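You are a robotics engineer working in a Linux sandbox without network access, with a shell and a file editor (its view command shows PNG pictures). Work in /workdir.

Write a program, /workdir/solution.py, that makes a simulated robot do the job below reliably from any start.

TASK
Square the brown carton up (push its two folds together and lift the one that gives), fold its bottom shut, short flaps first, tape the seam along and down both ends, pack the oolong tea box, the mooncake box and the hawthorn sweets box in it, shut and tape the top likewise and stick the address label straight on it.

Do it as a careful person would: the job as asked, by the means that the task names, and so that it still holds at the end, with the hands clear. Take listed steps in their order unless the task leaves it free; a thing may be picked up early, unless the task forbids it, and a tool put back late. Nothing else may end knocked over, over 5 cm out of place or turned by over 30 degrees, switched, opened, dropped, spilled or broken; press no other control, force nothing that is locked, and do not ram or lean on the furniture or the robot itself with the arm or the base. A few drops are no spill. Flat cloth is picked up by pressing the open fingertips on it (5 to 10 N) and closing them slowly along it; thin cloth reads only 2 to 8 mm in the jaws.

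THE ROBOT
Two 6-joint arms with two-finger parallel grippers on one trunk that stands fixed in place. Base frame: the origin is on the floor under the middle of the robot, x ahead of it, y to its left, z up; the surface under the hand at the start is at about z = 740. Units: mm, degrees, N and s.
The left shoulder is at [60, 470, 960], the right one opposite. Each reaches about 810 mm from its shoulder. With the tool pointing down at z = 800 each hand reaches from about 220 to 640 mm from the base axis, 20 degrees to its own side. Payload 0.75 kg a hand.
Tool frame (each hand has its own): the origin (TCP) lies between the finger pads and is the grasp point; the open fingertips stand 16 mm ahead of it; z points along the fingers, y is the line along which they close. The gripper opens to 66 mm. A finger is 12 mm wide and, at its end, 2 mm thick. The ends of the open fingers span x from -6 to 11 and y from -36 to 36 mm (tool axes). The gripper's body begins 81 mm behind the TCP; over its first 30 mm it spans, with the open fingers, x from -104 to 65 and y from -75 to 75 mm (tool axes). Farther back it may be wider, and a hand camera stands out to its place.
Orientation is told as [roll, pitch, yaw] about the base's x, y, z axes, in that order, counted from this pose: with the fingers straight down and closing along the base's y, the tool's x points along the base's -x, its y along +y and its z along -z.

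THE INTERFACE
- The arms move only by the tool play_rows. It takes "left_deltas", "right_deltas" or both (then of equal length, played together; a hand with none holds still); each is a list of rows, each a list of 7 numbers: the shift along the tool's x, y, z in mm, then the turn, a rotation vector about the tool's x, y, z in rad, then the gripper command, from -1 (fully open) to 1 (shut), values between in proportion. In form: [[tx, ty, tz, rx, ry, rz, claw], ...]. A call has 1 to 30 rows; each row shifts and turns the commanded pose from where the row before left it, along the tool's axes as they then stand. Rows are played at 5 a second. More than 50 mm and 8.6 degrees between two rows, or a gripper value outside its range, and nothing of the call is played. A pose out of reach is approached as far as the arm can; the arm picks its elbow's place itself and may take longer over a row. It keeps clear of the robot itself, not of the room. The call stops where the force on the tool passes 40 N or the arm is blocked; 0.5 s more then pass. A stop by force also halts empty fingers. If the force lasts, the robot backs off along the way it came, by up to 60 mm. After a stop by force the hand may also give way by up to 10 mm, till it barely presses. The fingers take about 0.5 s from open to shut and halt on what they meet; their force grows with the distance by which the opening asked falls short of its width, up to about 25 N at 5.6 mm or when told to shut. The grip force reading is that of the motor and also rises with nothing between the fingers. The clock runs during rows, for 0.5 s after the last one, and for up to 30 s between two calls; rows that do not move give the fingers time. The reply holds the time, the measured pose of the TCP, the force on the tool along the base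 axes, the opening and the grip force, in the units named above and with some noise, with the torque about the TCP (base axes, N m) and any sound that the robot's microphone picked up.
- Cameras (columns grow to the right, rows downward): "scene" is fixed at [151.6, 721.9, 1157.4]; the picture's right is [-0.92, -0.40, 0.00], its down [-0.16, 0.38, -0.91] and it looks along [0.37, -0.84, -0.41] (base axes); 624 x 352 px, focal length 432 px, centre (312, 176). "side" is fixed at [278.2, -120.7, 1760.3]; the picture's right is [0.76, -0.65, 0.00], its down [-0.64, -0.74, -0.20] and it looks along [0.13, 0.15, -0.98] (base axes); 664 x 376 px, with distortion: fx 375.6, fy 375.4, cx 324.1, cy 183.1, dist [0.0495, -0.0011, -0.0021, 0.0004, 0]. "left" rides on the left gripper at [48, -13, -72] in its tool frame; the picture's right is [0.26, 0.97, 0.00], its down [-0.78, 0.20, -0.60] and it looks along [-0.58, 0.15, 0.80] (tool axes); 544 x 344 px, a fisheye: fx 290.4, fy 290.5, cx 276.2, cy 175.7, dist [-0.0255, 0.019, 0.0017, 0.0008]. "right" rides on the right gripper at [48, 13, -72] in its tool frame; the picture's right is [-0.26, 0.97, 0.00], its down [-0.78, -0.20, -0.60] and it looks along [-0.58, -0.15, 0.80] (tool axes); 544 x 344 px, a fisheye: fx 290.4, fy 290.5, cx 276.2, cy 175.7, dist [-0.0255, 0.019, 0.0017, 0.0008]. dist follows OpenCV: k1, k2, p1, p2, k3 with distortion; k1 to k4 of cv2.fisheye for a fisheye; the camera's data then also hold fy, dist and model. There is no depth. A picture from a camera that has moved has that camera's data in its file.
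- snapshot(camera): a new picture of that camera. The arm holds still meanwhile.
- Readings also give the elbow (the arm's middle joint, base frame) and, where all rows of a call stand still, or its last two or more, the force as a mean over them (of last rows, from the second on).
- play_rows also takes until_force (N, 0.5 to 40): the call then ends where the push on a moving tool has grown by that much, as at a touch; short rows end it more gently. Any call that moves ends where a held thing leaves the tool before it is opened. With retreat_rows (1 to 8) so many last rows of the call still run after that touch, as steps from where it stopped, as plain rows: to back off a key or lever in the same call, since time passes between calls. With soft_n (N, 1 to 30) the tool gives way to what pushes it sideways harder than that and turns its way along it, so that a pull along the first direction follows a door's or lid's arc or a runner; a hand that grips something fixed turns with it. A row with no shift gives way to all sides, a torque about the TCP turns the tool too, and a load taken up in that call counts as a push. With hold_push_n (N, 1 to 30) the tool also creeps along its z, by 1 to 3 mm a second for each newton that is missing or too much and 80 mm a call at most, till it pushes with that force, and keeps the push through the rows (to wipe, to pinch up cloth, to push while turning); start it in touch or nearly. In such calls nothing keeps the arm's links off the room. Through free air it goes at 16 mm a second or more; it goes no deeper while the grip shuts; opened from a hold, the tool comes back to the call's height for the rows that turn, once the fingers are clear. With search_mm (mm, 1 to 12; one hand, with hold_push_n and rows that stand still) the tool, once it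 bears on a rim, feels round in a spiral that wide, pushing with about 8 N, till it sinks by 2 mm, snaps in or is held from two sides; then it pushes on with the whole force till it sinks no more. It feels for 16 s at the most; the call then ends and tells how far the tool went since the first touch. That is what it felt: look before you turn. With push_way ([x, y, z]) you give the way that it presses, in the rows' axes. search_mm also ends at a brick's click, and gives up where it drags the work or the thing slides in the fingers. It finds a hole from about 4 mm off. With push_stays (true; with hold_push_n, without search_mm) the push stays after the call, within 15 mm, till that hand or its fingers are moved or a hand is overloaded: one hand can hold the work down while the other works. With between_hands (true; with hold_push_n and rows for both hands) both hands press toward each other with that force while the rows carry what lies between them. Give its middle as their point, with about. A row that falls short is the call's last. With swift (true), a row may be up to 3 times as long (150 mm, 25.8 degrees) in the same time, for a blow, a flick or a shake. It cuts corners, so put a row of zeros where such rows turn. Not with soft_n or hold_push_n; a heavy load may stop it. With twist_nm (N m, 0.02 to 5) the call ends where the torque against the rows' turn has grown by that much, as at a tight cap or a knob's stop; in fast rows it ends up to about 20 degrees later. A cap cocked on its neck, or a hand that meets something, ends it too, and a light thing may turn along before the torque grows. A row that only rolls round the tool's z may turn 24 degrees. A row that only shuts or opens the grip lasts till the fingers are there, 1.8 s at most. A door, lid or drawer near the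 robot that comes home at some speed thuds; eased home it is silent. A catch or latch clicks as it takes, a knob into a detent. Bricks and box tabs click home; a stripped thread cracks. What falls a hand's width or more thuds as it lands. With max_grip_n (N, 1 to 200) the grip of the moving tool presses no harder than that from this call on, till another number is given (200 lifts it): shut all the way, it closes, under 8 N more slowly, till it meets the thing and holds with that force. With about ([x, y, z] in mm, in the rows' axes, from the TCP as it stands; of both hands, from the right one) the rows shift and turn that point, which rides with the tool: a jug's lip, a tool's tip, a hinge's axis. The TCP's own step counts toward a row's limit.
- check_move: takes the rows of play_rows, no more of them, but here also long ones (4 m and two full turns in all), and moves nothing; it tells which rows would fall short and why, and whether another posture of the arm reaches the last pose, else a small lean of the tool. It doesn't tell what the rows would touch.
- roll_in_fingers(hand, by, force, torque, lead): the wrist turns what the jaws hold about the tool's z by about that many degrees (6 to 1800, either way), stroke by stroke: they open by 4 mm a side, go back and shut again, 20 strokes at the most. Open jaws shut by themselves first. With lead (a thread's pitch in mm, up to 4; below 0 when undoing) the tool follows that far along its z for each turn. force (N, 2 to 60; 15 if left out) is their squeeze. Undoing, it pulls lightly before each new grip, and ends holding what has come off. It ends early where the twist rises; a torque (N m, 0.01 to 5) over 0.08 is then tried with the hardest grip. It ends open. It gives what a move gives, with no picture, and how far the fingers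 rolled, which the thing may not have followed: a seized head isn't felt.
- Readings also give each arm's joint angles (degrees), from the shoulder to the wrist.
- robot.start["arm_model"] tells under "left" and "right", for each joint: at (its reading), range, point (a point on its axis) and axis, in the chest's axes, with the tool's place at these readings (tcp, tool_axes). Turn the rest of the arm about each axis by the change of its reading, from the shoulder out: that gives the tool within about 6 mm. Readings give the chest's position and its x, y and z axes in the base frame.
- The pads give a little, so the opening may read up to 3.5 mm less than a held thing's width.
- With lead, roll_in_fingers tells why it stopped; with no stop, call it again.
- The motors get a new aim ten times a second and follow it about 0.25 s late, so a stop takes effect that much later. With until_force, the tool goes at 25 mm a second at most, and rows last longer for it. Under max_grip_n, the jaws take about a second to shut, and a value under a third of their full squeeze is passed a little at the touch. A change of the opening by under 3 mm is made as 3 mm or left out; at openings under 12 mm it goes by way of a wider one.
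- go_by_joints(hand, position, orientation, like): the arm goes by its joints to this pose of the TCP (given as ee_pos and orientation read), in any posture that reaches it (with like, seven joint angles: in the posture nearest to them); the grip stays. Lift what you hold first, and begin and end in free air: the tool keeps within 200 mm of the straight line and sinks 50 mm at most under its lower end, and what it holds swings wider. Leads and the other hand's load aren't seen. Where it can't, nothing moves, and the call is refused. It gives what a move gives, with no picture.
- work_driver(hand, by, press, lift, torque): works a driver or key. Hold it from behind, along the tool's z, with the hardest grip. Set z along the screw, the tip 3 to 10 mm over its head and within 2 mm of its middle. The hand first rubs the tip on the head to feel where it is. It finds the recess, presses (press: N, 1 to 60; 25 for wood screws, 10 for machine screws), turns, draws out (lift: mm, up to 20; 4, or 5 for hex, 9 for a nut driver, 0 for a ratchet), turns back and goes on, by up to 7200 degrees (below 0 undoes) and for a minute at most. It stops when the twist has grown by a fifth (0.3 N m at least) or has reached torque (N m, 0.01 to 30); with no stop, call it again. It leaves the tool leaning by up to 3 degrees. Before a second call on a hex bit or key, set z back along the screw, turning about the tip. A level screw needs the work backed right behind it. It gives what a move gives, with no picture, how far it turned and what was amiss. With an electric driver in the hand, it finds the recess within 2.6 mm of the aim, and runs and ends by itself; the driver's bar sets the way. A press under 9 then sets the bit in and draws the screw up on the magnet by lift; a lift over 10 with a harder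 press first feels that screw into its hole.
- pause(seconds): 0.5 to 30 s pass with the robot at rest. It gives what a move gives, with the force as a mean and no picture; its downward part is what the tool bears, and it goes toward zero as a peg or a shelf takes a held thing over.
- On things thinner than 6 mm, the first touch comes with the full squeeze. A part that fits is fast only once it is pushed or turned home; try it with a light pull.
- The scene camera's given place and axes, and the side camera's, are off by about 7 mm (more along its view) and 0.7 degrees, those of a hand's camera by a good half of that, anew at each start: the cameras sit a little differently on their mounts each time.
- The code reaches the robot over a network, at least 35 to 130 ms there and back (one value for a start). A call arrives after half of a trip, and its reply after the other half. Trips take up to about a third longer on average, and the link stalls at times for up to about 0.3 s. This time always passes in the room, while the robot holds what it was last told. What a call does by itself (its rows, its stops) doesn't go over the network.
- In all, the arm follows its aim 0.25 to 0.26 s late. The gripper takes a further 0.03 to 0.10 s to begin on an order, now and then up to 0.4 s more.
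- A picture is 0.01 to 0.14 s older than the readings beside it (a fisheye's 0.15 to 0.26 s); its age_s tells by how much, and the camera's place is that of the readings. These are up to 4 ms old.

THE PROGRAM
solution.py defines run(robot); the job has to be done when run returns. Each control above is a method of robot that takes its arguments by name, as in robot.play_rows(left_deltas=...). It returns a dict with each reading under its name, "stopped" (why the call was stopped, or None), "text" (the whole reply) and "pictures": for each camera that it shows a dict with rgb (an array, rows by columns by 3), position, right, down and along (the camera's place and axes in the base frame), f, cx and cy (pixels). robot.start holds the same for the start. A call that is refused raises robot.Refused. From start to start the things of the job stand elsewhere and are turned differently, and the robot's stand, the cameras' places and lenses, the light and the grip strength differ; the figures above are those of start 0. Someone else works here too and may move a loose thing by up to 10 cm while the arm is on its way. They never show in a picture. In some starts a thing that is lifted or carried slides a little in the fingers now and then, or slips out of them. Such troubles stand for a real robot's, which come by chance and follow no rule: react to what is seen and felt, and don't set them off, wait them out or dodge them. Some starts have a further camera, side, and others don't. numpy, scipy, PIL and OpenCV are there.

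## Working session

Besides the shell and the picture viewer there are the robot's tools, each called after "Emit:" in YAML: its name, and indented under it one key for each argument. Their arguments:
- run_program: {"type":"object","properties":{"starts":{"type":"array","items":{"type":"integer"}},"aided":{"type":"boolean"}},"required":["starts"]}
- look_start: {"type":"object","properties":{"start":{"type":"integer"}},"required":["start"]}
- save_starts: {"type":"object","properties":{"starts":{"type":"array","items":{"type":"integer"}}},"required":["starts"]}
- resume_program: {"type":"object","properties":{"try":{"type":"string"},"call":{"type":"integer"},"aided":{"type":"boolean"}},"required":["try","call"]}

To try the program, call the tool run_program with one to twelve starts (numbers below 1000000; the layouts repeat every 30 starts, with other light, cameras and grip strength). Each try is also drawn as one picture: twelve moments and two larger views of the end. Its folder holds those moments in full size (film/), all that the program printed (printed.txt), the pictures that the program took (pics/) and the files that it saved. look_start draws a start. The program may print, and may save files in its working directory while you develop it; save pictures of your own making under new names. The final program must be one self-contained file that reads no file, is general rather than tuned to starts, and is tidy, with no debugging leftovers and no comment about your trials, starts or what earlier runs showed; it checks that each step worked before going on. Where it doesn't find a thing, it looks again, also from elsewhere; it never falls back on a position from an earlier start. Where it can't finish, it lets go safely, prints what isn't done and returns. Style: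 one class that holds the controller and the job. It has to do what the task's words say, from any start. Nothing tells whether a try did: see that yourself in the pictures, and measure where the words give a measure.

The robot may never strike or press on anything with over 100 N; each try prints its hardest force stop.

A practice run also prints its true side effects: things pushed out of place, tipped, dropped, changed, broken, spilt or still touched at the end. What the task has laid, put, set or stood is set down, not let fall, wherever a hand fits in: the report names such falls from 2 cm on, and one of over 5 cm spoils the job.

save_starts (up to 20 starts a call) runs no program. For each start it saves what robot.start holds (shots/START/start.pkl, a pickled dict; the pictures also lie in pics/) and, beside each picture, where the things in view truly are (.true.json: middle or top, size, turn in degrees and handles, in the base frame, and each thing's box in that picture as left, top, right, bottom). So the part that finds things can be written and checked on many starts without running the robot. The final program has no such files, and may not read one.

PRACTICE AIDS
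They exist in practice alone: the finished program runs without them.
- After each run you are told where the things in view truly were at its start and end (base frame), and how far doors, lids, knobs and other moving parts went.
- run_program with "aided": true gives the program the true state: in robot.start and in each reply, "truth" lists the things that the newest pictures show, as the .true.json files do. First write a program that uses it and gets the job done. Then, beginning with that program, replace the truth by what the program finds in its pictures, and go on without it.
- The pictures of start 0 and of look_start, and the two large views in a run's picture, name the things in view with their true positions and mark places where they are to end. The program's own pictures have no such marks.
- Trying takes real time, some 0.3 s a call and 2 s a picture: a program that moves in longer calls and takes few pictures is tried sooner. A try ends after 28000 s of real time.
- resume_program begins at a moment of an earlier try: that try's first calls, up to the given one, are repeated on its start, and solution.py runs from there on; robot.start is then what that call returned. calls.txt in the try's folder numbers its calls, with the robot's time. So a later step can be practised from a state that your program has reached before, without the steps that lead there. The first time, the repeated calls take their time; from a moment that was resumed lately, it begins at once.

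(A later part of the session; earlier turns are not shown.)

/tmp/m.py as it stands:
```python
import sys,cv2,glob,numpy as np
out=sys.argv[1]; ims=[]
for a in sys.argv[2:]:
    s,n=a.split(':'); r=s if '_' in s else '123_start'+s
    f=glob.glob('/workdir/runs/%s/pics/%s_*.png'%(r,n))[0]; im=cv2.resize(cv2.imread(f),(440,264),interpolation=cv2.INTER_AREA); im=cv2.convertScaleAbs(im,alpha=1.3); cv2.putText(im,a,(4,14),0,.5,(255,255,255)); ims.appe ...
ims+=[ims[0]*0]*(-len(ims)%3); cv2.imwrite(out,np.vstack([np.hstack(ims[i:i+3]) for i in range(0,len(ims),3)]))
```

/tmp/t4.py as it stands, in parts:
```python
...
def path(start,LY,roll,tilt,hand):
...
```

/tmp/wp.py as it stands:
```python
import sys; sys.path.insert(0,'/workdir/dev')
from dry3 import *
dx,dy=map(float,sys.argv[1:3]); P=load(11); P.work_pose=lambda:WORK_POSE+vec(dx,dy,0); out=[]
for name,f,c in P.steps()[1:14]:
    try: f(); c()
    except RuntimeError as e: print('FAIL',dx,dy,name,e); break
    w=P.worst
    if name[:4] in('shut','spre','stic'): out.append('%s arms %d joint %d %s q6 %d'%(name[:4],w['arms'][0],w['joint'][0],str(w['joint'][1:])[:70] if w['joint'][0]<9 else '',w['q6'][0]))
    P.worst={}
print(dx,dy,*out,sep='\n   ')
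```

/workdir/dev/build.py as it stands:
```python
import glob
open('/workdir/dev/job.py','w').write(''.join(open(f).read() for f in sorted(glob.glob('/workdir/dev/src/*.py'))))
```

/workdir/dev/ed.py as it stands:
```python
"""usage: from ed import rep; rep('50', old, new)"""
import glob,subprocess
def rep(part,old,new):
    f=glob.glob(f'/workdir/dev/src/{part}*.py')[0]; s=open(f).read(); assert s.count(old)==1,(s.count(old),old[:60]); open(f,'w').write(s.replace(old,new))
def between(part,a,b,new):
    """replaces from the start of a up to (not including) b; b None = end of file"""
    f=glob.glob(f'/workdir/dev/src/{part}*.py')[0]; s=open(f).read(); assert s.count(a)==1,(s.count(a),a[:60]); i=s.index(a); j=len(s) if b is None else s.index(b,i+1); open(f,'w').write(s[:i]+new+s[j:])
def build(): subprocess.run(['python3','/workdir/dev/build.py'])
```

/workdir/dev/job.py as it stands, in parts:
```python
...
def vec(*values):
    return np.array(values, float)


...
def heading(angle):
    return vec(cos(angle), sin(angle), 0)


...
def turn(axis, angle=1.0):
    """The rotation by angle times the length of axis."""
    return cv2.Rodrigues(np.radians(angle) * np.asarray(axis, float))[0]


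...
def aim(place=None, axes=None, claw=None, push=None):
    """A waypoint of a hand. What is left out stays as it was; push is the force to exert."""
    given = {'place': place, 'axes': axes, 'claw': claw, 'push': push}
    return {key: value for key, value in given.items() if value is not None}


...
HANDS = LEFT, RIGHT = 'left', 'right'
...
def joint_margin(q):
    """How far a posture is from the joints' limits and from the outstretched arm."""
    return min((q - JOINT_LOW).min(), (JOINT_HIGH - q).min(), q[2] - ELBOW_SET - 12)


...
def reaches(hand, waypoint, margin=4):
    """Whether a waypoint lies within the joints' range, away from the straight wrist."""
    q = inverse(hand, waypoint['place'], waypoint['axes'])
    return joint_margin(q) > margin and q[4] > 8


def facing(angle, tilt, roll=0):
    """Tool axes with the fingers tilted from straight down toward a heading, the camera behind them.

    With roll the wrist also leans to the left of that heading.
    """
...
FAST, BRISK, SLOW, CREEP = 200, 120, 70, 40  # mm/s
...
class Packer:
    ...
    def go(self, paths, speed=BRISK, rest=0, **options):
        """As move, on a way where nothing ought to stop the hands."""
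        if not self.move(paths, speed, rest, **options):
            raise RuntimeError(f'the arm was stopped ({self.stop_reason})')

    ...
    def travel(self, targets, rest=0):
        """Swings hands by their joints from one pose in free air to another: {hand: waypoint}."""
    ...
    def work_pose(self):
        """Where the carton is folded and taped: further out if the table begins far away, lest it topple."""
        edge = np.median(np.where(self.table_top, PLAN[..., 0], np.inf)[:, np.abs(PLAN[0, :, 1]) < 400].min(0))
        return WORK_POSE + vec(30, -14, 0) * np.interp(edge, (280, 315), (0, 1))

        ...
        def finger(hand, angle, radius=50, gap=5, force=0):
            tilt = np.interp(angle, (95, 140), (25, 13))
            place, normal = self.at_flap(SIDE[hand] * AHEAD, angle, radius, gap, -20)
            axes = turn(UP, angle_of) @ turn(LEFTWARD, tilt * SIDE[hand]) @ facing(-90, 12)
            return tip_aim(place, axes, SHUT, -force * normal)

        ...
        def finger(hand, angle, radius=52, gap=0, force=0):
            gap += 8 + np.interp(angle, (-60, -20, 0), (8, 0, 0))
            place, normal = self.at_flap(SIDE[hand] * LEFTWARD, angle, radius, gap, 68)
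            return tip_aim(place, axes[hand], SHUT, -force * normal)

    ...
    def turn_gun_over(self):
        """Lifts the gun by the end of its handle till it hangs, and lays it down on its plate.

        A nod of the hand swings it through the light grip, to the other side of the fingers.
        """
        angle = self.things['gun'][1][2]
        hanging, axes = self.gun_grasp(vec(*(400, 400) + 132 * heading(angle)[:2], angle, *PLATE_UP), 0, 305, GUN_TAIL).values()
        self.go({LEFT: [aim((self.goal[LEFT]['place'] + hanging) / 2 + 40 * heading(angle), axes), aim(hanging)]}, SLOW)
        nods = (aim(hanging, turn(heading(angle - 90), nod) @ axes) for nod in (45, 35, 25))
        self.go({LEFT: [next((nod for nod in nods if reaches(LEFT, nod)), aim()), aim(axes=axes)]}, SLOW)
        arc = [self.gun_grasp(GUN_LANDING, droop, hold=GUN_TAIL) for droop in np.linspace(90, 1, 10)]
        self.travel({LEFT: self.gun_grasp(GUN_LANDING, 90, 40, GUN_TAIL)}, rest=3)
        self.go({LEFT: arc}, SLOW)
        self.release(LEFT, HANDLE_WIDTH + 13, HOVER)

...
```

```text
truly, parts that move: brown carton back top flap turns from 90 (shut) to 0 (open) degrees: 0 at the start, -116.4 to 90.4 on the way, 90.3 at the end; brown carton back wall turns from 90 (shut) to 0 (open) degrees: 178 at the start, 45 to 178 on the way, 92.7 at the end; brown carton right wall turns from 90 (shut) to 0 (open) degrees: 2 at the start, 2 to 135 on the way, 87.3 at the end; brown carton right bottom flap turns from 90 (shut) to 0 (open) degrees: -0 at the start, -0.1 to 141.8 on the way, 89.7 at the end; brown carton back bottom flap turns from 90 (shut) to 0 (open) degrees: 0 at the start, -13.4 to 90.4 on the way, 90 at the end; brown carton front top flap turns from 90 (shut) to 0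 (open) degrees: 0 at the start, -111.4 to 90.4 on the way, 90.3 at the end; brown carton left top flap turns from 90 (shut) to 0 (open) degrees: 0 at the start, -1 to 141.5 on the way, 90 at the end; brown carton left wall turns from 90 (shut) to 0 (open) degrees: 2 at the start, 2 to 135 on the way, 87.3 at the end
The job is done.

start 76: the program ran to its end; ended at 1119 s after 694 calls; force stops 0; side effects: none; picture: runs/126_start76/film.png
truly, at the start (base frame, mm): brown carton middle [489.0, 154.0, 742.0], turned -89.0 degrees; oolong tea box middle [384.0, -142.0, 760.0], turned -139.0 degrees; brown carton inside top [445.0, 154.0, 813.0], turned -89.0 degrees; mooncake box middle [327.0, 2.0, 758.0], turned -73.0 degrees; hawthorn sweets box middle [308.0, -294.0, 756.0], turned -141.0 degrees; address label middle [421.0, -327.0, 815.0], turned -87.0 degrees; brown carton back bottom flap middle [404.0, 13.0, 751.0], turned to 0.0 degrees (shut 90.0, open 0.0); brown carton back wall middle [491.0, 14.0, 751.0], turned to 178.0 degrees (shut 90.0, open 0.0); brown carton front bottom flap middle [403.0, 153.0, 742.0], turned to 0.0 degrees (shut 90.0, open 0.0); brown carton left bottom flap middle [407.0, 183.0, 748.0], turned to 0.0 degrees (shut 90.0, open 0.0); label feeder middle [447.0, -326.0, 777.0], turned -87.0 degrees; brown carton left wall middle [489.0, 184.0, 748.0], turned to 2.0 degrees (shut 90.0, open 0.0); brown carton back top flap middle [577.0, 15.0, 751.0], turned to 0.0 degrees (shut 90.0, open 0.0); brown carton left top flap middle [571.0, 185.0, 748.0], turned to 0.0 degrees (shut 90.0, open 0.0); brown carton front top flap middle [576.0, 155.0, 742.0], turned to 0.0 degrees (shut 90.0, open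 0.0)
truly, at the end (base frame, mm): brown carton middle [293.0, 94.0, 792.0], turned 43.0 degrees; address label middle [349.0, 31.0, 846.0], turned -47.0 degrees; brown carton front top flap middle [317.0, 68.0, 843.0], turned to 90.3 degrees (shut 90.0, open 0.0); brown carton right top flap middle [391.0, 87.0, 839.0], turned to 90.0 degrees (shut 90.0, open 0.0); brown carton right wall middle [417.0, 112.0, 792.0], turned to 89.3 degrees (shut 90.0, open 0.0); brown carton back top flap middle [368.0, 16.0, 843.0], turned to 90.4 degrees (shut 90.0, open 0.0); label feeder middle [447.0, -326.0, 777.0], turned -87.0 degrees; brown carton left top flap middle [294.0, -3.0, 839.0], turned to 90.0 degrees (shut 90.0, open 0.0); brown carton left wall middle [268.0, -27.0, 792.0], turned to 89.3 degrees (shut 90.0, open 0.0); red tape gun middle [438.0, 388.0, 769.0], turned 15.0 degrees; brown carton back wall middle [392.0, -10.0, 792.0], turned to 90.7 degrees (shut 90.0, open 0.0)
truly, parts that move: brown carton back bottom flap turns from 90 (shut) to 0 (open) degrees: 0 at the start, -6.5 to 90.5 on the way, 90 at the end; brown carton back wall turns from 90 (shut) to 0 (open) degrees: 178 at the start, 45 to 178 on the way, 90.7 at the end; brown carton front bottom flap turns from 90 (shut) to 0 (open) degrees: 0 at the start, -0.6 to 90.5 on the way, 90 at the end; brown carton left bottom flap turns from 90 (shut) to 0 (open) degrees: 0 at the start, 0 to 142.6 on the way, 89.7 at the end; brown carton left wall turns from 90 (shut) to 0 (open) degrees: 2 at the start, 2 to 135 on the way, 89.3 at the end; brown carton back top flap turns from 90 (shut) to 0 (open) degrees: 0 at the start, -116.8 to 90.4 on the way, 90.4 at the end; brown carton left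 top flap turns from 90 (shut) to 0 (open) degrees: 0 at the start, -0.5 to 141.4 on the way, 90 at the end; brown carton front top flap turns from 90 (shut) to 0 (open) degrees: 0 at the start, -109.7 to 90.4 on the way, 90.3 at the end
The job is done.

start 87: the program ran to its end; ended at 1234 s after 799 calls; force stops 0; side effects: none; picture: runs/126_start87/film.png
truly, at the start (base frame, mm): oolong tea box middle [350.0, -166.0, 760.0], turned 69.0 degrees; brown carton inside top [420.0, 170.0, 813.0], turned -90.0 degrees; mooncake box middle [450.0, -229.0, 758.0], turned 91.0 degrees; hawthorn sweets box middle [471.0, -385.0, 756.0], turned -44.0 degrees; address label middle [600.0, -230.0, 815.0], turned -90.0 degrees; brown carton front bottom flap middle [379.0, 170.0, 742.0], turned to 0.0 degrees (shut 90.0, open 0.0); brown carton left bottom flap middle [383.0, 200.0, 748.0], turned to 0.0 degrees (shut 90.0, open 0.0); brown carton back bottom flap middle [379.0, 30.0, 751.0], turned to 0.0 degrees (shut 90.0, open 0.0); brown carton left wall middle [465.0, 200.0, 748.0], turned to 2.0 degrees (shut 90.0, open 0.0); brown carton right bottom flap middle [383.0, 0.0, 744.0], turned to -0.0 degrees (shut 90.0, open 0.0); brown carton back wall middle [465.0, 30.0, 751.0], turned to 178.0 degrees (shut 90.0, open 0.0); brown carton left top flap middle [547.0, 200.0, 748.0], turned to 0.0 degrees (shut 90.0, open 0.0); brown carton front top flap middle [551.0, 170.0, 742.0], turned to 0.0 degrees (shut 90.0, open 0.0); brown carton back top flap middle [551.0, 30.0, 751.0], turned to 0.0 degrees (shut 90.0, open 0.0); red tape gun middle [494.0, 434.0, 769.0], turned 10.0 degrees; label feeder middle [626.0, -230.0, 777.0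], turned -90.0 degrees
truly, at the end (base frame, mm): brown carton middle [291.0, 94.0, 792.0], turned 50.0 degrees; address label middle [356.0, 40.0, 845.0], turned -40.0 degrees; brown carton right top flap middle [390.0, 99.0, 839.0], turned to 90.0 degrees (shut 90.0, open 0.0); brown carton front top flap middle [319.0, 71.0, 843.0], turned to 90.3 degrees (shut 90.0, open 0.0); brown carton right wall middle [412.0, 127.0, 792.0], turned to 88.7 degrees (shut 90.0, open 0.0); brown carton back top flap middle [376.0, 27.0, 843.0], turned to 90.3 degrees (shut 90.0, open 0.0); brown carton left top flap middle [305.0, -2.0, 839.0], turned to 90.0 degrees (shut 90.0, open 0.0); brown carton left wall middle [282.0, -30.0, 792.0], turned to 88.7 degrees (shut 90.0, open 0.0); brown carton back wall middle [404.0, 4.0, 792.0], turned to 91.3 degrees (shut 90.0, open 0.0); red tape gun middle [494.0, 432.0, 769.0], turned 11.0 degrees; label feeder middle [626.0, -230.0, 777.0], turned -90.0 degrees
truly, parts that move: brown carton front bottom flap turns from 90 (shut) to 0 (open) degrees: 0 at the start, -0.5 to 90.6 on the way, 90 at the end; brown carton left bottom flap turns from 90 (shut) to 0 (open) degrees: 0 at the start, 0 to 142.8 on the way, 89.7 at the end; brown carton back bottom flap turns from 90 (shut) to 0 (open) degrees: 0 at the start, -8.6 to 90.6 on the way, 90 at the end; brown carton left wall turns from 90 (shut) to 0 (open) degrees: 2 at the start, 2 to 135 on the way, 88.7 at the end; brown carton right bottom flap turns from 90 (shut) to 0 (open) degrees: -0 at the start, -0 to 143.1 on the way, 89.7 at the end; brown carton back wall turns from 90 (shut) to 0 (open) degrees: 178 at the start, 45 to 178 on the way, 91.3 at the end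; brown carton left top flap turns from 90 (shut) to 0 (open) degrees: 0 at the start, -1 to 141.3 on the way, 90 at the end; brown carton front top flap turns from 90 (shut) to 0 (open) degrees: 0 at the start, -109.2 to 90.4 on the way, 90.3 at the end
Trying to shut and tape the bottom: the arm was stopped (stopped in row 10 (left hand): the held thing left the tool; the commanded pose is now the measured one)
The job is done.

start 91: the program ran to its end; ended at 995 s after 586 calls; force stops 0; side effects: none; picture: runs/126_start91/film.png
truly, at the start (base frame, mm): brown carton middle [458.0, 223.0, 742.0], turned -2.0 degrees; oolong tea box middle [386.0, -261.0, 760.0], turned 65.0 degrees; brown carton inside top [456.0, 179.0, 813.0], turned -2.0 degrees; mooncake box middle [628.0, -356.0, 758.0], turned 155.0 degrees; hawthorn sweets box middle [402.0, -63.0, 756.0], turned -173.0 degrees; address label middle [615.0, -217.0, 815.0], turned -74.0 degrees; brown carton left bottom flap middle [425.0, 142.0, 748.0], turned to 0.0 degrees (shut 90.0, open 0.0); brown carton left wall middle [428.0, 224.0, 748.0], turned to 2.0 degrees (shut 90.0, open 0.0); brown carton front bottom flap middle [455.0, 137.0, 742.0], turned to 0.0 degrees (shut 90.0, open 0.0); brown carton left top flap middle [430.0, 306.0, 748.0], turned to 0.0 degrees (shut 90.0, open 0.0); brown carton front top flap middle [460.0, 310.0, 742.0], turned to 0.0 degrees (shut 90.0, open 0.0); brown carton back bottom flap middle [595.0, 133.0, 751.0], turned to 0.0 degrees (shut 90.0, open 0.0); brown carton back wall middle [597.0, 219.0, 751.0], turned to 178.0 degrees (shut 90.0, open 0.0); brown carton back top flap middle [600.0, 306.0, 751.0], turned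 to 0.0 degrees (shut 90.0, open 0.0); red tape gun middle [486.0, 465.0, 769.0], turned -3.0 degrees
truly, at the end (base frame, mm): brown carton middle [280.0, 92.0, 792.0], turned 47.0 degrees; address label middle [342.0, 36.0, 845.0], turned -44.0 degrees; brown carton right top flap middle [379.0, 91.0, 839.0], turned to 90.0 degrees (shut 90.0, open 0.0); brown carton front top flap middle [306.0, 67.0, 843.0], turned to 90.3 degrees (shut 90.0, open 0.0); brown carton right wall middle [403.0, 118.0, 792.0], turned to 88.3 degrees (shut 90.0, open 0.0); brown carton back top flap middle [361.0, 20.0, 843.0], turned to 90.3 degrees (shut 90.0, open 0.0); brown carton left top flap middle [287.0, -4.0, 839.0], turned to 90.0 degrees (shut 90.0, open 0.0); brown carton left wall middle [263.0, -30.0, 792.0], turned to 88.3 degrees (shut 90.0, open 0.0); brown carton back wall middle [387.0, -4.0, 792.0], turned to 91.7 degrees (shut 90.0, open 0.0); red tape gun middle [486.0, 472.0, 769.0], turned 6.0 degrees; label feeder middle [640.0, -209.0, 777.0], turned -74.0 degrees
truly, parts that move: brown carton left bottom flap turns from 90 (shut) to 0 (open) degrees: 0 at the start, 0 to 143.2 on the way, 89.7 at the end; brown carton left wall turns from 90 (shut) to 0 (open) degrees: 2 at the start, 2 to 135 on the way, 88.3 at the end; brown carton front bottom flap turns from 90 (shut) to 0 (open) degrees: 0 at the start, -1.5 to 90.4 on the way, 90 at the end; brown carton left top flap turns from 90 (shut) to 0 (open) degrees: 0 at the start, -1.3 to 141.6 on the way, 90 at the end; brown carton front top flap turns from 90 (shut) to 0 (open) degrees: 0 at the start, -108.2 to 90.4 on the way, 90.3 at the end; brown carton back bottom flap turns from 90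 (shut) to 0 (open) degrees: 0 at the start, -7.3 to 90.4 on the way, 90 at the end; brown carton back wall turns from 90 (shut) to 0 (open) degrees: 178 at the start, 45 to 178 on the way, 91.7 at the end; brown carton back top flap turns from 90 (shut) to 0 (open) degrees: 0 at the start, -117.1 to 90.4 on the way, 90.3 at the end
The job is done.

start 65: the program ran to its end; ended at 1059 s after 642 calls; force stops 0; side effects: none; picture: runs/126_start65/film.png
truly, at the start (base frame, mm): brown carton middle [365.0, 127.0, 742.0], turned -73.0 degrees; oolong tea box middle [412.0, -178.0, 760.0], turned -109.0 degrees; brown carton inside top [322.0, 114.0, 813.0], turned -73.0 degrees; mooncake box middle [616.0, -77.0, 758.0], turned 160.0 degrees; hawthorn sweets box middle [329.0, -351.0, 756.0], turned 171.0 degrees; address label middle [525.0, -285.0, 815.0], turned -101.0 degrees; brown carton left wall middle [356.0, 156.0, 748.0], turned to 2.0 degrees (shut 90.0, open 0.0); brown carton left bottom flap middle [277.0, 131.0, 748.0], turned to 0.0 degrees (shut 90.0, open 0.0); brown carton front bottom flap middle [282.0, 102.0, 742.0], turned to 0.0 degrees (shut 90.0, open 0.0); brown carton back bottom flap middle [324.0, -32.0, 751.0], turned to 0.0 degrees (shut 90.0, open 0.0); brown carton left top flap middle [434.0, 180.0, 748.0], turned to 0.0 degrees (shut 90.0, open 0.0); brown carton front top flap middle [447.0, 153.0, 742.0], turned to 0.0 degrees (shut 90.0, open 0.0); brown carton back wall middle [406.0, -6.0, 751.0], turned to 178.0 degrees (shut 90.0, open 0.0); brown carton back top flap middle [489.0, 19.0, 751.0], turned to 0.0 degrees (shut 90.0, open 0.0); label feeder middle [550.0, -290.0, 777.0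], turned -101.0 degrees; red tape gun middle [490.0, 382.0, 769.0], turned -4.0 degrees
truly, at the end (base frame, mm): brown carton middle [309.0, 123.0, 792.0], turned 47.0 degrees; address label middle [373.0, 62.0, 847.0], turned -48.0 degrees; brown carton front top flap middle [335.0, 98.0, 843.0], turned to 90.1 degrees (shut 90.0, open 0.0); brown carton right top flap middle [407.0, 122.0, 839.0], turned to 90.0 degrees (shut 90.0, open 0.0); brown carton back top flap middle [389.0, 50.0, 843.0], turned to 90.4 degrees (shut 90.0, open 0.0); brown carton right wall middle [432.0, 148.0, 792.0], turned to 89.4 degrees (shut 90.0, open 0.0); brown carton left top flap middle [316.0, 26.0, 839.0], turned to 90.0 degrees (shut 90.0, open 0.0); brown carton back wall middle [415.0, 25.0, 792.0], turned to 90.6 degrees (shut 90.0, open 0.0); brown carton left wall middle [292.0, 0.0, 792.0], turned to 89.4 degrees (shut 90.0, open 0.0); label feeder middle [551.0, -289.0, 777.0], turned -101.0 degrees; red tape gun middle [493.0, 384.0, 769.0], turned -4.0 degrees
truly, parts that move: brown carton left wall turns from 90 (shut) to 0 (open) degrees: 2 at the start, 2 to 135 on the way, 89.4 at the end; brown carton left bottom flap turns from 90 (shut) to 0 (open) degrees: 0 at the start, 0 to 142.3 on the way, 89.7 at the end; brown carton front bottom flap turns from 90 (shut) to 0 (open) degrees: 0 at the start, -0.5 to 90.6 on the way, 90 at the end; brown carton back bottom flap turns from 90 (shut) to 0 (open) degrees: 0 at the start, -10.9 to 90.6 on the way, 90 at the end; brown carton left top flap turns from 90 (shut) to 0 (open) degrees: 0 at the start, -1.5 to 141.5 on the way, 90 at the end; brown carton front top flap turns from 90 (shut) to 0 (open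) degrees: 0 at the start, -108.9 to 90.4 on the way, 90.1 at the end; brown carton back wall turns from 90 (shut) to 0 (open) degrees: 178 at the start, 45 to 178 on the way, 90.6 at the end; brown carton back top flap turns from 90 (shut) to 0 (open) degrees: 0 at the start, -119.7 to 90.4 on the way, 90.4 at the end
Trying to pack the oolong tea box: the oolong tea box is not in the hand
The job is done.

start 73: the program ran to its end; ended at 903 s after 542 calls; force stops 0; side effects: none; picture: runs/126_start73/film.png
truly, at the start (base frame, mm): brown carton middle [415.0, 170.0, 742.0], turned -90.0 degrees; oolong tea box middle [303.0, -147.0, 760.0], turned -143.0 degrees; brown carton inside top [370.0, 170.0, 813.0], turned -90.0 degrees; mooncake box middle [432.0, -288.0, 758.0], turned 20.0 degrees; hawthorn sweets box middle [292.0, -296.0, 756.0], turned 145.0 degrees; address label middle [550.0, -230.0, 815.0], turned -90.0 degrees; brown carton left wall middle [415.0, 200.0, 748.0], turned to 2.0 degrees (shut 90.0, open 0.0); brown carton left bottom flap middle [333.0, 200.0, 748.0], turned to 0.0 degrees (shut 90.0, open 0.0); brown carton front bottom flap middle [329.0, 170.0, 742.0], turned to 0.0 degrees (shut 90.0, open 0.0); brown carton left top flap middle [497.0, 200.0, 748.0], turned to 0.0 degrees (shut 90.0, open 0.0); brown carton front top flap middle [501.0, 170.0, 742.0], turned to 0.0 degrees (shut 90.0, open 0.0); brown carton back wall middle [415.0, 30.0, 751.0], turned to 178.0 degrees (shut 90.0, open 0.0); brown carton back bottom flap middle [329.0, 30.0, 751.0], turned to 0.0 degrees (shut 90.0, open 0.0); brown carton right wall middle [415.0, 0.0, 744.0], turned to 2.0 degrees (shut 90.0,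 open 0.0); brown carton back top flap middle [501.0, 30.0, 751.0], turned to 0.0 degrees (shut 90.0, open 0.0); brown carton right bottom flap middle [333.0, 0.0, 744.0], turned to -0.0 degrees (shut 90.0, open 0.0)
truly, at the end (base frame, mm): brown carton middle [286.0, 95.0, 792.0], turned 46.0 degrees; address label middle [348.0, 34.0, 845.0], turned -45.0 degrees; brown carton right top flap middle [384.0, 93.0, 839.0], turned to 90.2 degrees (shut 90.0, open 0.0); brown carton front top flap middle [312.0, 70.0, 843.0], turned to 90.3 degrees (shut 90.0, open 0.0); brown carton right wall middle [409.0, 119.0, 792.0], turned to 89.5 degrees (shut 90.0, open 0.0); brown carton back top flap middle [365.0, 21.0, 843.0], turned to 90.4 degrees (shut 90.0, open 0.0); brown carton left top flap middle [292.0, -2.0, 839.0], turned to 90.3 degrees (shut 90.0, open 0.0); brown carton left wall middle [267.0, -28.0, 792.0], turned to 89.5 degrees (shut 90.0, open 0.0); brown carton back wall middle [390.0, -4.0, 792.0], turned to 90.5 degrees (shut 90.0, open 0.0); red tape gun middle [448.0, 436.0, 769.0], turned 10.0 degrees; label feeder middle [576.0, -230.0, 777.0], turned -90.0 degrees
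truly, parts that move: brown carton left wall turns from 90 (shut) to 0 (open) degrees: 2 at the start, 2 to 135 on the way, 89.5 at the end; brown carton left bottom flap turns from 90 (shut) to 0 (open) degrees: 0 at the start, 0 to 142.4 on the way, 89.7 at the end; brown carton front bottom flap turns from 90 (shut) to 0 (open) degrees: 0 at the start, -0.7 to 90.6 on the way, 90 at the end; brown carton left top flap turns from 90 (shut) to 0 (open) degrees: 0 at the start, -2.2 to 141.1 on the way, 90.3 at the end; brown carton front top flap turns from 90 (shut) to 0 (open) degrees: 0 at the start, -108.8 to 90.4 on the way, 90.3 at the end; brown carton back wall turns from 90 (shut) to 0 (open) degrees: 178 at the start, 45 to 178 on the way, 90.5 at the end; brown carton back bottom flap turns from 90 (shut) to 0 (open) degrees: 0 at the start, -6.6 to 90.5 on the way, 90 at the end; brown carton right wall turns from 90 (shut) to 0 (open) degrees: 2 at the start, 2 to 135 on the way, 89.5 at the end
The job is done.

start 77: the program ran to its end; ended at 1183 s after 765 calls; force stops 0; side effects: none; picture: runs/126_start77/film.png
truly, at the start (base frame, mm): brown carton middle [377.0, 174.0, 742.0], turned -102.0 degrees; oolong tea box middle [529.0, -394.0, 760.0], turned 57.0 degrees; brown carton inside top [333.0, 183.0, 813.0], turned -102.0 degrees; mooncake box middle [490.0, -171.0, 758.0], turned 86.0 degrees; hawthorn sweets box middle [365.0, -168.0, 756.0], turned 128.0 degrees; address label middle [575.0, -221.0, 815.0], turned -90.0 degrees; brown carton back wall middle [348.0, 37.0, 751.0], turned to 178.0 degrees (shut 90.0, open 0.0); brown carton back bottom flap middle [263.0, 54.0, 751.0], turned to 0.0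 degrees (shut 90.0, open 0.0); brown carton left wall middle [383.0, 203.0, 748.0], turned to 2.0 degrees (shut 90.0, open 0.0); brown carton front bottom flap middle [292.0, 191.0, 742.0], turned to 0.0 degrees (shut 90.0, open 0.0); brown carton left bottom flap middle [302.0, 220.0, 748.0], turned to 0.0 degrees (shut 90.0, open 0.0); brown carton right bottom flap middle [261.0, 24.0, 744.0], turned to -0.0 degrees (shut 90.0, open 0.0); brown carton back top flap middle [432.0, 19.0, 751.0], turned to 0.0 degrees (shut 90.0, open 0.0); brown carton front top flap middle [461.0, 156.0, 742.0], turned to 0.0 degrees (shut 90.0, open 0.0); brown carton left top flap middle [464.0, 186.0, 748.0], turned to 0.0 degrees (shut 90.0, open 0.0); leaflet middle [684.0, 97.0, 873.0], turned -97.0 degrees
truly, at the end (base frame, mm): brown carton middle [525.0, 287.0, 792.0], turned -14.0 degrees; oolong tea box middle [535.0, 201.0, 767.0], turned 76.0 degrees; hawthorn sweets box middle [499.0, 208.0, 800.0], turned 76.0 degrees; address label middle [575.0, -221.0, 815.0], turned -90.0 degrees; brown carton left top flap middle [444.0, 232.0, 842.0], turned to 86.2 degrees (shut 90.0, open 0.0); brown carton back top flap middle [497.0, 171.0, 869.0], turned to 43.3 degrees (shut 90.0, open 0.0); brown carton front top flap middle [521.0, 268.0, 873.0], turned to 33.0 degrees (shut 90.0, open 0.0); brown carton left wall middle [409.0, 240.0, 792.0], turned to 90.1 degrees (shut 90.0, open 0.0); brown carton back wall middle [491.0, 147.0, 792.0], turned to 89.9 degrees (shut 90.0, open 0.0); brown carton right top flap middle [573.0, 201.0, 842.0], turned to 85.9 degrees (shut 90.0, open 0.0); brown carton right wall middle [607.0, 193.0, 792.0], turned to 90.1 degrees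 (shut 90.0, open 0.0); label feeder middle [601.0, -221.0, 777.0], turned -90.0 degrees; red tape gun middle [438.0, 487.0, 769.0], turned 10.0 degrees; brown carton right bottom flap middle [572.0, 201.0, 745.0], turned to 89.7 degrees (shut 90.0, open 0.0)
truly, parts that move: brown carton back wall turns from 90 (shut) to 0 (open) degrees: 178 at the start, 45 to 178 on the way, 89.9 at the end; brown carton back bottom flap turns from 90 (shut) to 0 (open) degrees: 0 at the start, -9.7 to 90.5 on the way, 90.2 at the end; brown carton left wall turns from 90 (shut) to 0 (open) degrees: 2 at the start, 2 to 135 on the way, 90.1 at the end; brown carton front bottom flap turns from 90 (shut) to 0 (open) degrees: 0 at the start, -0.4 to 90.5 on the way, 90 at the end; brown carton left bottom flap turns from 90 (shut) to 0 (open) degrees: 0 at the start, 0 to 141.7 on the way, 89.7 at the end; brown carton right bottom flap turns from 90 (shut) to 0 (open) degrees: -0 at the start, -0 to 143 on the way, 89.7 at the end; brown carton back top flap turns from 90 (shut) to 0 (open) degrees: 0 at the start, -115.4 to 90.4 on the way, 43.3 at the end; brown carton front top flap turns from 90 (shut) to 0 (open) degrees: 0 at the start, -109.2 to 90.4 on the way, 33 at the end
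Trying to pack the oolong tea box: the oolong tea box is not in the hand
Trying to shut and tape the top: the roller has left the carton
Trying to shut and tape the top: the arm was stopped (out of reach)
Trying to shut and tape the top: the left hand does not reach [558. 261. 990.]
Trying to shut and tape the top: the left hand does not reach [558. 261. 989.]
Trying to shut and tape the top: the left hand does not reach [558. 263. 990.]
Trying to shut and tape the top: the left hand does not reach [558. 262. 990.]
Not done: shut and tape the top, stick the label on, put the tape gun back

start 81: the program ran to its end; ended at 917 s after 570 calls; force stops 0; side effects: none; picture: runs/126_start81/film.png
truly, at the start (base frame, mm): brown carton middle [398.0, 71.0, 742.0], turned 3.0 degrees; oolong tea box middle [369.0, -201.0, 760.0], turned 7.0 degrees; brown carton inside top [401.0, 27.0, 813.0], turned 3.0 degrees; mooncake box middle [587.0, -146.0, 758.0], turned 174.0 degrees; hawthorn sweets box middle [354.0, -314.0, 756.0], turned -118.0 degrees; address label middle [495.0, -365.0, 815.0], turned -100.0 degrees; brown carton left wall middle [368.0, 69.0, 748.0], turned to 2.0 degrees (shut 90.0, open 0.0); brown carton left bottom flap middle [373.0, -13.0, 748.0], turned to 0.0 degrees (shut 90.0, open 0.0); brown carton left top flap middle [363.0, 152.0, 748.0], turned to 0.0 degrees (shut 90.0, open 0.0); brown carton front bottom flap middle [403.0, -15.0, 742.0], turned to 0.0 degrees (shut 90.0, open 0.0); label feeder middle [521.0, -369.0, 777.0], turned -100.0 degrees; brown carton front top flap middle [393.0, 157.0, 742.0], turned to 0.0 degrees (shut 90.0, open 0.0); brown carton back wall middle [538.0, 79.0,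 751.0], turned to 178.0 degrees (shut 90.0, open 0.0); brown carton back bottom flap middle [543.0, -7.0, 751.0], turned to 0.0 degrees (shut 90.0, open 0.0); brown carton back top flap middle [532.0, 166.0, 751.0], turned to 0.0 degrees (shut 90.0, open 0.0); brown carton right top flap middle [563.0, 163.0, 744.0], turned to -0.0 degrees (shut 90.0, open 0.0)
truly, at the end (base frame, mm): brown carton middle [285.0, 98.0, 792.0], turned 46.0 degrees; address label middle [349.0, 38.0, 845.0], turned -45.0 degrees; brown carton right top flap middle [384.0, 96.0, 839.0], turned to 90.0 degrees (shut 90.0, open 0.0); brown carton front top flap middle [311.0, 73.0, 843.0], turned to 90.3 degrees (shut 90.0, open 0.0); brown carton right wall middle [409.0, 122.0, 792.0], turned to 88.8 degrees (shut 90.0, open 0.0); brown carton back top flap middle [365.0, 24.0, 843.0], turned to 90.4 degrees (shut 90.0, open 0.0); brown carton left top flap middle [291.0, 2.0, 839.0], turned to 90.0 degrees (shut 90.0, open 0.0); red tape gun middle [434.0, 333.0, 769.0], turned 6.0 degrees; brown carton left wall middle [267.0, -25.0, 792.0], turned to 88.8 degrees (shut 90.0, open 0.0); brown carton front bottom flap middle [311.0, 73.0, 742.0], turned to 90.0 degrees (shut 90.0, open 0.0); brown carton back wall middle [390.0, -1.0, 792.0], turned to 91.2 degrees (shut 90.0, open 0.0); label feeder middle [521.0, -369.0, 777.0], turned -100.0 degrees
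truly, parts that move: brown carton left wall turns from 90 (shut) to 0 (open) degrees: 2 at the start, 2 to 135 on the way, 88.8 at the end; brown carton left bottom flap turns from 90 (shut) to 0 (open) degrees: 0 at the start, 0 to 142.7 on the way, 89.7 at the end; brown carton left top flap turns from 90 (shut) to 0 (open) degrees: 0 at the start, 0 to 141.5 on the way, 90 at the end; brown carton front bottom flap turns from 90 (shut) to 0 (open) degrees: 0 at the start, -0.6 to 90.4 on the way, 90 at the end; brown carton front top flap turns from 90 (shut) to 0 (open) degrees: 0 at the start, -108.4 to 90.4 on the way, 90.3 at the end; brown carton back wall turns from 90 (shut) to 0 (open) degrees: 178 at the start, 45 to 178 on the way, 91.2 at the end; brown carton back bottom flap turns from 90 (shut) to 0 (open) degrees: 0 at the start, -7.2 to 90.4 on the way, 90 at the end; brown carton back top flap turns from 90 (shut) to 0 (open) degrees: 0 at the start, -118.2 to 90.4 on the way, 90.4 at the end
The job is done.

start 88: the program ran to its end; ended at 967 s after 610 calls; force stops 0; side effects: none; picture: runs/126_start88/film.png
truly, at the start (base frame, mm): brown carton middle [402.0, 125.0, 742.0], turned -20.0 degrees; oolong tea box middle [303.0, -188.0, 760.0], turned -66.0 degrees; brown carton inside top [387.0, 83.0, 813.0], turned -20.0 degrees; mooncake box middle [441.0, -179.0, 758.0], turned 174.0 degrees; hawthorn sweets box middle [370.0, -373.0, 756.0], turned -138.0 degrees; address label middle [643.0, -198.0, 815.0], turned -85.0 degrees; brown carton left bottom flap middle [346.0, 58.0, 748.0], turned to 0.0 degrees (shut 90.0, open 0.0); brown carton left wall middle [374.0, 135.0, 748.0], turned to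 2.0 degrees (shut 90.0, open 0.0); brown carton front bottom flap middle [373.0, 44.0, 742.0], turned to 0.0 degrees (shut 90.0, open 0.0); brown carton left top flap middle [402.0, 213.0, 748.0], turned to 0.0 degrees (shut 90.0, open 0.0); brown carton front top flap middle [431.0, 207.0, 742.0], turned to 0.0 degrees (shut 90.0, open 0.0); label feeder middle [669.0, -196.0, 777.0], turned -85.0 degrees; brown carton back bottom flap middle [504.0, -3.0, 751.0], turned to 0.0 degrees (shut 90.0, open 0.0); brown carton back wall middle [534.0, 78.0, 751.0], turned to 178.0 degrees (shut 90.0, open 0.0); brown carton back top flap middle [563.0, 159.0, 751.0], turned to 0.0 degrees (shut 90.0, open 0.0); brown carton right bottom flap middle [534.0, -10.0, 744.0], turned to -0.0 degrees (shut 90.0, open 0.0)
truly, at the end (base frame, mm): brown carton middle [282.0, 100.0, 792.0], turned 47.0 degrees; address label middle [344.0, 46.0, 845.0], turned -43.0 degrees; brown carton right top flap middle [382.0, 100.0, 839.0], turned to 90.0 degrees (shut 90.0, open 0.0); brown carton front top flap middle [309.0, 76.0, 843.0], turned to 90.3 degrees (shut 90.0, open 0.0); brown carton right wall middle [406.0, 126.0, 792.0], turned to 88.7 degrees (shut 90.0, open 0.0); brown carton back top flap middle [363.0, 28.0, 843.0], turned to 90.3 degrees (shut 90.0, open 0.0); brown carton left top flap middle [290.0, 4.0, 839.0], turned to 90.0 degrees (shut 90.0, open 0.0); brown carton left wall middle [266.0, -23.0, 792.0], turned to 88.7 degrees (shut 90.0, open 0.0); brown carton back wall middle [389.0, 4.0, 792.0], turned to 91.3 degrees (shut 90.0, open 0.0); red tape gun middle [468.0, 463.0, 769.0], turned 24.0 degrees
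truly, parts that move: brown carton left bottom flap turns from 90 (shut) to 0 (open) degrees: 0 at the start, 0 to 142.9 on the way, 89.7 at the end; brown carton left wall turns from 90 (shut) to 0 (open) degrees: 2 at the start, 2 to 135 on the way, 88.7 at the end; brown carton front bottom flap turns from 90 (shut) to 0 (open) degrees: 0 at the start, -0.6 to 90.4 on the way, 90 at the end; brown carton left top flap turns from 90 (shut) to 0 (open) degrees: 0 at the start, -1.3 to 141.6 on the way, 90 at the end; brown carton front top flap turns from 90 (shut) to 0 (open) degrees: 0 at the start, -110.3 to 90.4 on the way, 90.3 at the end; brown carton back bottom flap turns from 90 (shut) to 0 (open) degrees: 0 at the start, -9.1 to 90.4 on the way, 90 at the end; brown carton back wall turns from 90 (shut) to 0 (open) degrees: 178 at the start, 45 to 178 on the way, 91.3 at the end; brown carton back top flap turns from 90 (shut) to 0 (open) degrees: 0 at the start, -118.1 to 90.4 on the way, 90.3 at the end
Trying to pack the oolong tea box: the oolong tea box is not in the hand
The job is done.

start 161: the program ran to its end; ended at 335 s after 269 calls; force stops 0; side effects: none; picture: runs/126_start161/film.png
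truly, at the start (base frame, mm): brown carton middle [507.0, 212.0, 742.0], turned -103.0 degrees; oolong tea box middle [558.0, -117.0, 760.0], turned -166.0 degrees; brown carton inside top [464.0, 221.0, 813.0], turned -103.0 degrees; mooncake box middle [545.0, -281.0, 758.0], turned 122.0 degrees; hawthorn sweets box middle [368.0, -303.0, 756.0], turned 88.0 degrees; address label middle [650.0, -230.0, 815.0], turned -90.0 degrees; brown carton left bottom flap middle [433.0, 259.0, 748.0], turned to 0.0 degrees (shut 90.0, open 0.0); brown carton front bottom flap middle [423.0, 230.0, 742.0], turned to 0.0 degrees (shut 90.0, open 0.0); brown carton left wall middle [514.0, 241.0, 748.0], turned to 2.0 degrees (shut 90.0, open 0.0); brown carton back bottom flap middle [392.0, 94.0, 751.0], turned to 0.0 degrees (shut 90.0, open 0.0); brown carton left top flap middle [594.0, 223.0, 748.0], turned to 0.0 degrees (shut 90.0, open 0.0); brown carton back wall middle [477.0, 75.0, 751.0], turned to 178.0 degrees (shut 90.0, open 0.0); brown carton front top flap middle [591.0, 193.0, 742.0], turned to 0.0 degrees (shut 90.0, open 0.0); brown carton right bottom flap middle [390.0, 64.0, 744.0], turned to -0.0 degrees (shut 90.0, open 0.0); brown carton back top flap middle [561.0, 56.0, 751.0], turned to 0.0 degrees (shut 90.0, open 0.0); red tape gun middle [544.0, 434.0, 769.0], turned 10.0 degrees
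truly, at the end (base frame, mm): brown carton middle [328.0, 79.0, 861.0], turned -133.0 degrees; oolong tea box middle [462.0, -390.0, 760.0], turned -148.0 degrees; brown carton inside top [381.0, 30.0, 906.0], turned -133.0 degrees; mooncake box middle [545.0, -281.0, 758.0], turned 122.0 degrees; hawthorn sweets box middle [368.0, -303.0, 756.0], turned 88.0 degrees; address label middle [650.0, -230.0, 815.0], turned -90.0 degrees; brown carton front bottom flap middle [327.0, 79.0, 948.0], turned to -1.4 degrees (shut 90.0, open 0.0); brown carton right bottom flap middle [311.0, -46.0, 944.0], turned to -0.0 degrees (shut 90.0, open 0.0); brown carton left bottom flap middle [449.0, 104.0, 944.0], turned to 0.5 degrees (shut 90.0, open 0.0); brown carton back bottom flap middle [433.0, -21.0, 948.0], turned to -1.4 degrees (shut 90.0, open 0.0); brown carton right wall middle [311.0, -46.0, 861.0], turned to 89.0 degrees (shut 90.0, open 0.0); brown carton left wall middle [449.0, 104.0, 861.0], turned to 89.0 degrees (shut 90.0, open 0.0); brown carton back wall middle [432.0, -20.0, 861.0], turned to 91.0 degrees (shut 90.0, open 0.0); brown carton front top flap middle [328.0, 79.0, 775.0], turned to 0.4 degrees (shut 90.0, open 0.0); brown carton right top flap middle [311.0, -45.0, 779.0], turned to 0.0 degrees (shut 90.0, open 0.0); brown carton left top flap middle [449.0, 104.0, 779.0], turned to 0.4 degrees (shut 90.0, open 0.0)
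truly, parts that move: brown carton left bottom flap turns from 90 (shut) to 0 (open) degrees: 0 at the start, 0 to 0.5 on the way, 0.5 at the end; brown carton front bottom flap turns from 90 (shut) to 0 (open) degrees: 0 at the start, -3.1 to 0 on the way, -1.4 at the end; brown carton left wall turns from 90 (shut) to 0 (open) degrees: 2 at the start, 2 to 135 on the way, 89 at the end; brown carton back bottom flap turns from 90 (shut) to 0 (open) degrees: 0 at the start, -7.3 to 0.5 on the way, -1.4 at the end; brown carton left top flap turns from 90 (shut) to 0 (open) degrees: 0 at the start, 0 to 0.4 on the way, 0.4 at the end; brown carton back wall turns from 90 (shut) to 0 (open) degrees: 178 at the start, 45 to 178 on the way, 91 at the end; brown carton front top flap turns from 90 (shut) to 0 (open) degrees: 0 at the start, 0 to 1.3 on the way, 0.4 at the end; brown carton right bottom flap turns from 90 (shut) to 0 (open) degrees: -0 at the start, -0 to -0 on the way, -0 at the end
Trying to shut and tape the bottom: the left hand does not reach [ 503.  116. 1052.]
Trying to shut and tape the bottom: the left hand does not reach [ 502.  117. 1052.]
Trying to shut and tape the bottom: the left hand does not reach [ 502.  116. 1052.]
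Trying to shut and tape the bottom: the left hand does not reach [ 503.  116. 1052.]
Trying to shut and tape the bottom: the left hand does not reach [ 502.  116. 1052.]
Trying to shut and tape the bottom: the left hand does not reach [ 502.  117. 1052.]
Not done: shut and tape the bottom, put the tape gun back, turn the carton over, spread the top flaps, pack the oolong tea box, pack the mooncake box, pack the hawthorn sweets box, shut and tape the top, stick the label on, put the tape gun back
```

```bash
cd /workdir; cp solution.py /tmp/sol_126.py; sed -n '/    def fold_short_flaps/,/    def turn_over/p' dev/job.py | head -75; ls runs/126_start77/pics | grep png | sort -n | awk -F_ '$1>470 && $1<640' | tr '\n' ' '; ls runs/126_start77/film; awk '$1>545 && $1<625' runs/126_start77/calls.txt | awk '{printf "%s:%s:%s ", $1,$2,substr($4,1,4)}'
```

```text
    def fold_short_flaps(self, hold):
        """Folds both short flaps in as far as they or the contents allow and holds them there, so that they stay level."""
        angle_of = self.things['carton'][1][2]

        def finger(hand, angle, radius=50, gap=5, force=0):
            tilt = np.interp(angle, (95, 140), (25, 13))
            place, normal = self.at_flap(SIDE[hand] * AHEAD, angle, radius, gap, -20)
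            axes = turn(UP, angle_of) @ turn(LEFTWARD, tilt * SIDE[hand]) @ facing(-90, 12)
            return tip_aim(place, axes, SHUT, -force * normal)

        self.travel({hand: finger(hand, 0, 130, 40) for hand in HANDS})
        self.go({hand: [finger(hand, 0, 48, 25)] for hand in HANDS})
        self.go({hand: [finger(hand, 0, 48), *(finger(hand, angle, force=7) for angle in range(13, 105, 13))]
                 for hand in HANDS}, SLOW)
        way_back = [105, 80]
        if self.move({hand: [*(finger(hand, angle, force=7) for angle in (117, 130, 143)), finger(hand, 146, force=11)]
                      for hand in HANDS}, SLOW, rest=1):
            way_back.insert(0, 130)
        else:
            self.go({hand: [finger(hand, 110, force=11)] for hand in HANDS}, CREEP)
        self.wait(hold)
        self.go({hand: [*(finger(hand, angle) for angle in way_back), finger(hand, 30, 110)] for hand in HANDS})

    def fold_long_flaps(self):
        """Folds both long flaps shut and leaves the right hand holding them down astride the seam."""
        pose = self.things['carton'][1]
        start = {LEFT: pose[5], RIGHT: pose[3]}
        axes = {LEFT: facing(pose[2] - 110, 45), RIGHT: facing(pose[2] + 40, 45)}

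        def finger(hand, angle, radius=52, gap=0, force=0):
            gap += 8 + np.interp(angle, (-60, -20, 0), (8, 0, 0))
            place, normal = self.at_flap(SIDE[hand] * LEFTWARD, angle, radius, gap, 68)
            return tip_aim(place, axes[hand], SHUT, -force * normal)

        self.travel({hand: finger(hand, start[hand], 105, 60) for hand in HANDS})
        self.go({hand: [finger(hand, start[hand], gap=25)] for hand in HANDS})
        self.go({hand: [finger(hand, start[hand]),
                        *(finger(hand, angle, force=max(4, angle / 10)) for angle in np.linspace(start[hand], 90, 11)[1:])]
                 for hand in HANDS}, SLOW, rest=1)
        self.bear({hand: -9 * UP for hand in HANDS})
        if max(self.pose(hand)[0][2] - finger(hand, 90)['place'][2] for hand in HANDS) > 9:
            raise RuntimeError('the long flaps do not lie flat')
        self.go({RIGHT: [self.shifted(RIGHT, 9 * UP, push=NO_PUSH), self.astride(HOLD_AT, 0, 9), aim()]}, CREEP)
        self.go({RIGHT: [self.astride(HOLD_AT, 15)]}, CREEP, rest=1)
        self.go({LEFT: [self.shifted(LEFT, 100 * UP + 60 * heading(pose[2] + 90), push=NO_PUSH)]})

    def astride(self, along, force, lift=0):
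        """The waypoint of the right hand with a fingertip on each side of the seam."""
        pose = self.things['carton'][1]
        return tip_aim(placed(vec(along, 0, self.level + ON_BOTTOM + lift), pose), facing(pose[2] + 40, 45),
                       opening(60), -force * UP, 1)

    def turn_over(self):
471_scene.png 472_side.png 474_left.png 475_right.png 476_scene.png 477_side.png 479_left.png 480_right.png 481_scene.png 482_side.png 484_right.png 505_left.png 506_right.png 507_scene.png 508_side.png 510_left.png 511_right.png 512_scene.png 513_side.png 522_left.png 523_right.png 524_scene.png 525_side.png 534_left.png 535_right.png 536_scene.png 537_side.png 546_left.png 547_scene.png 548_side.png 550_left.png 551_scene.png 552_side.png 554_left.png 565_scene.png 566_side.png 583_scene.png 584_side.png 615_left.png 616_right.png 617_scene.png 618_side.png 620_left.png 621_right.png 622_scene.png 623_side.png 625_left.png 626_right.png 627_scene.png 628_side.png 637_left.png 638_scene.png 639_side.png 00_0s.png
01_135s.png
02_400s.png
03_589s.png
04_687s.png
05_791s.png
06_922s.png
07_996s.png
08_1097s.png
09_1126s.png
10_1150s.png
11_1183s.png
546:875.6:play 547:878.8:play 548:881.4:play 549:885.1:play 550:886.5:play 551:889.7:play 552:891.7:play 553:894.1:play 554:895.5:play 555:898.5:play 556:900.7:play 557:902.3:paus 558:905.8:play 559:907.8:play 560:909.2:play 561:912.0:play 562:914.6:play 563:916.8:play 564:922.5:play 565:923.5:play 566:925.1:play 567:928.3:play 568:929.5:play 569:930.5:play 570:931.9:play 571:933.3:play 572:934.7:play 573:938.4:play 574:939.6:play 575:939.7:snap 576:939.8:snap 577:940.0:snap 578:940.1:snap 579:944.1:play 580:944.2:snap 581:944.4:snap 582:944.5:snap 583:944.7:snap 584:948.9:play 585:949.0:snap 586:949.2:snap 587:949.3:snap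 588:949.5:snap 589:954.1:play 590:955.4:play 591:958.8:play 592:959.8:play 593:961.8:play 594:963.6:play 595:965.4:play 596:967.6:play 597:967.7:snap 598:967.9:snap 599:968.1:snap 600:971.7:play 601:971.8:snap 602:972.0:snap 603:972.2:snap 604:978.3:play 605:978.4:snap 606:980.1:play 607:981.1:play 608:982.1:play 609:983.1:play 610:985.1:play 611:986.2:play 612:989.6:play 613:992.8:play 614:994.2:play 615:995.4:play 616:995.5:snap 617:995.7:snap 618:1001.8:play 619:1003.8:play 620:1006.0:play 621:1007.9:play 622:1009.7:play 623:1010.7:play 624:1011.7:play 
```

```bash
cd /workdir; cat > /tmp/e6.py <<'EOF'
import sys; sys.path.insert(0,'dev')
from ed import *
rep('40', "vec(30, -14, 0) * np.interp", "vec(26, -6, 0) * np.interp")
rep('50', "        self.travel({hand: finger(hand, 0, 130, 40) for hand in HANDS})\n",
"""        self.travel({hand: first_reached(hand, [finger(hand, 0, *post) for post in ((130, 40), (118, 30), (104, 22))])
                     for hand in HANDS})
""")
rep('50', "        self.travel({hand: finger(hand, start[hand], 105, 60) for hand in HANDS})\n",
"""        self.travel({hand: first_reached(hand, [finger(hand, start[hand], 105, gap) for gap in (60, 45, 30)]) for hand in HANDS})
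""")
rep('60', """        nods = (aim(hanging, turn(heading(angle - 90), nod) @ axes) for nod in (45, 35, 25))
        self.go({LEFT: [next((nod for nod in nods if reaches(LEFT, nod)), aim()), aim(axes=axes)]}, SLOW)""",
"""        nods = [aim(hanging, turn(heading(angle - 90), nod) @ axes) for nod in (45, 35, 25, 0)]
        self.go({LEFT: [first_reached(LEFT, nods), aim(axes=axes)]}, SLOW)""")
rep('00', """    return joint_margin(q) > margin and q[4] > 8
""", """    return joint_margin(q) > margin and q[4] > 8


def first_reached(hand, waypoints):
    \"\"\"The first of some waypoints that a hand reaches, or else the last.\"\"\"
    return next((waypoint for waypoint in waypoints if reaches(hand, waypoint)), waypoints[-1])
""")
build()
EOF
python3 /tmp/e6.py; rm -f /tmp/wp_*.txt; for a in "26 -6" "36 -14" "38 4"; do python3 /tmp/wp.py $a > "/tmp/wp_${a// /_}.txt" 2>&1 & done; python3 /tmp/m.py v/a.png 126_start77:565 126_start77:583 126_start77:617 126_start77:566 126_start77:584 126_start77:618; cp runs/126_start77/film/06_922s.png v/c.png; wait; cat /tmp/wp_*.txt
```

```text
26.0
   -6.0
   shut arms 8 joint 5 ('seal:1823.take_gun:1556', ('l', array([   8.,   36.,   72.,    0.,   q6 21
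   spre arms 42 joint 29  q6 31
   shut arms 8 joint 5 ('seal:1823.take_gun:1556', ('l', array([   8.,   36.,   72.,   -0.,   q6 12
   stic arms 38 joint 32  q6 13
36.0
   -14.0
   shut arms 8 joint 5 ('fold_short_flaps:1390.travel:755', ('l', array([ 29.,  43.,  29.,  2 q6 22
   spre arms 42 joint 29  q6 32
   shut arms 8 joint 5 ('tape_far_end:1691.tape_runs:1617', ('l', array([  5.,  65.,  56.,  8 q6 11
   stic arms 38 joint 32  q6 12
38.0
   4.0
   shut arms 8 joint 4 ('fold_long_flaps:1415.travel:755', ('r', array([-36.,  50.,  27., -35 q6 23
   spre arms 42 joint 29  q6 33
   shut arms 8 joint 5 ('tape_far_end:1691.tape_runs:1617', ('l', array([  3.,  65.,  55.,  8 q6 10
   stic arms 38 joint 32  q6 13
```

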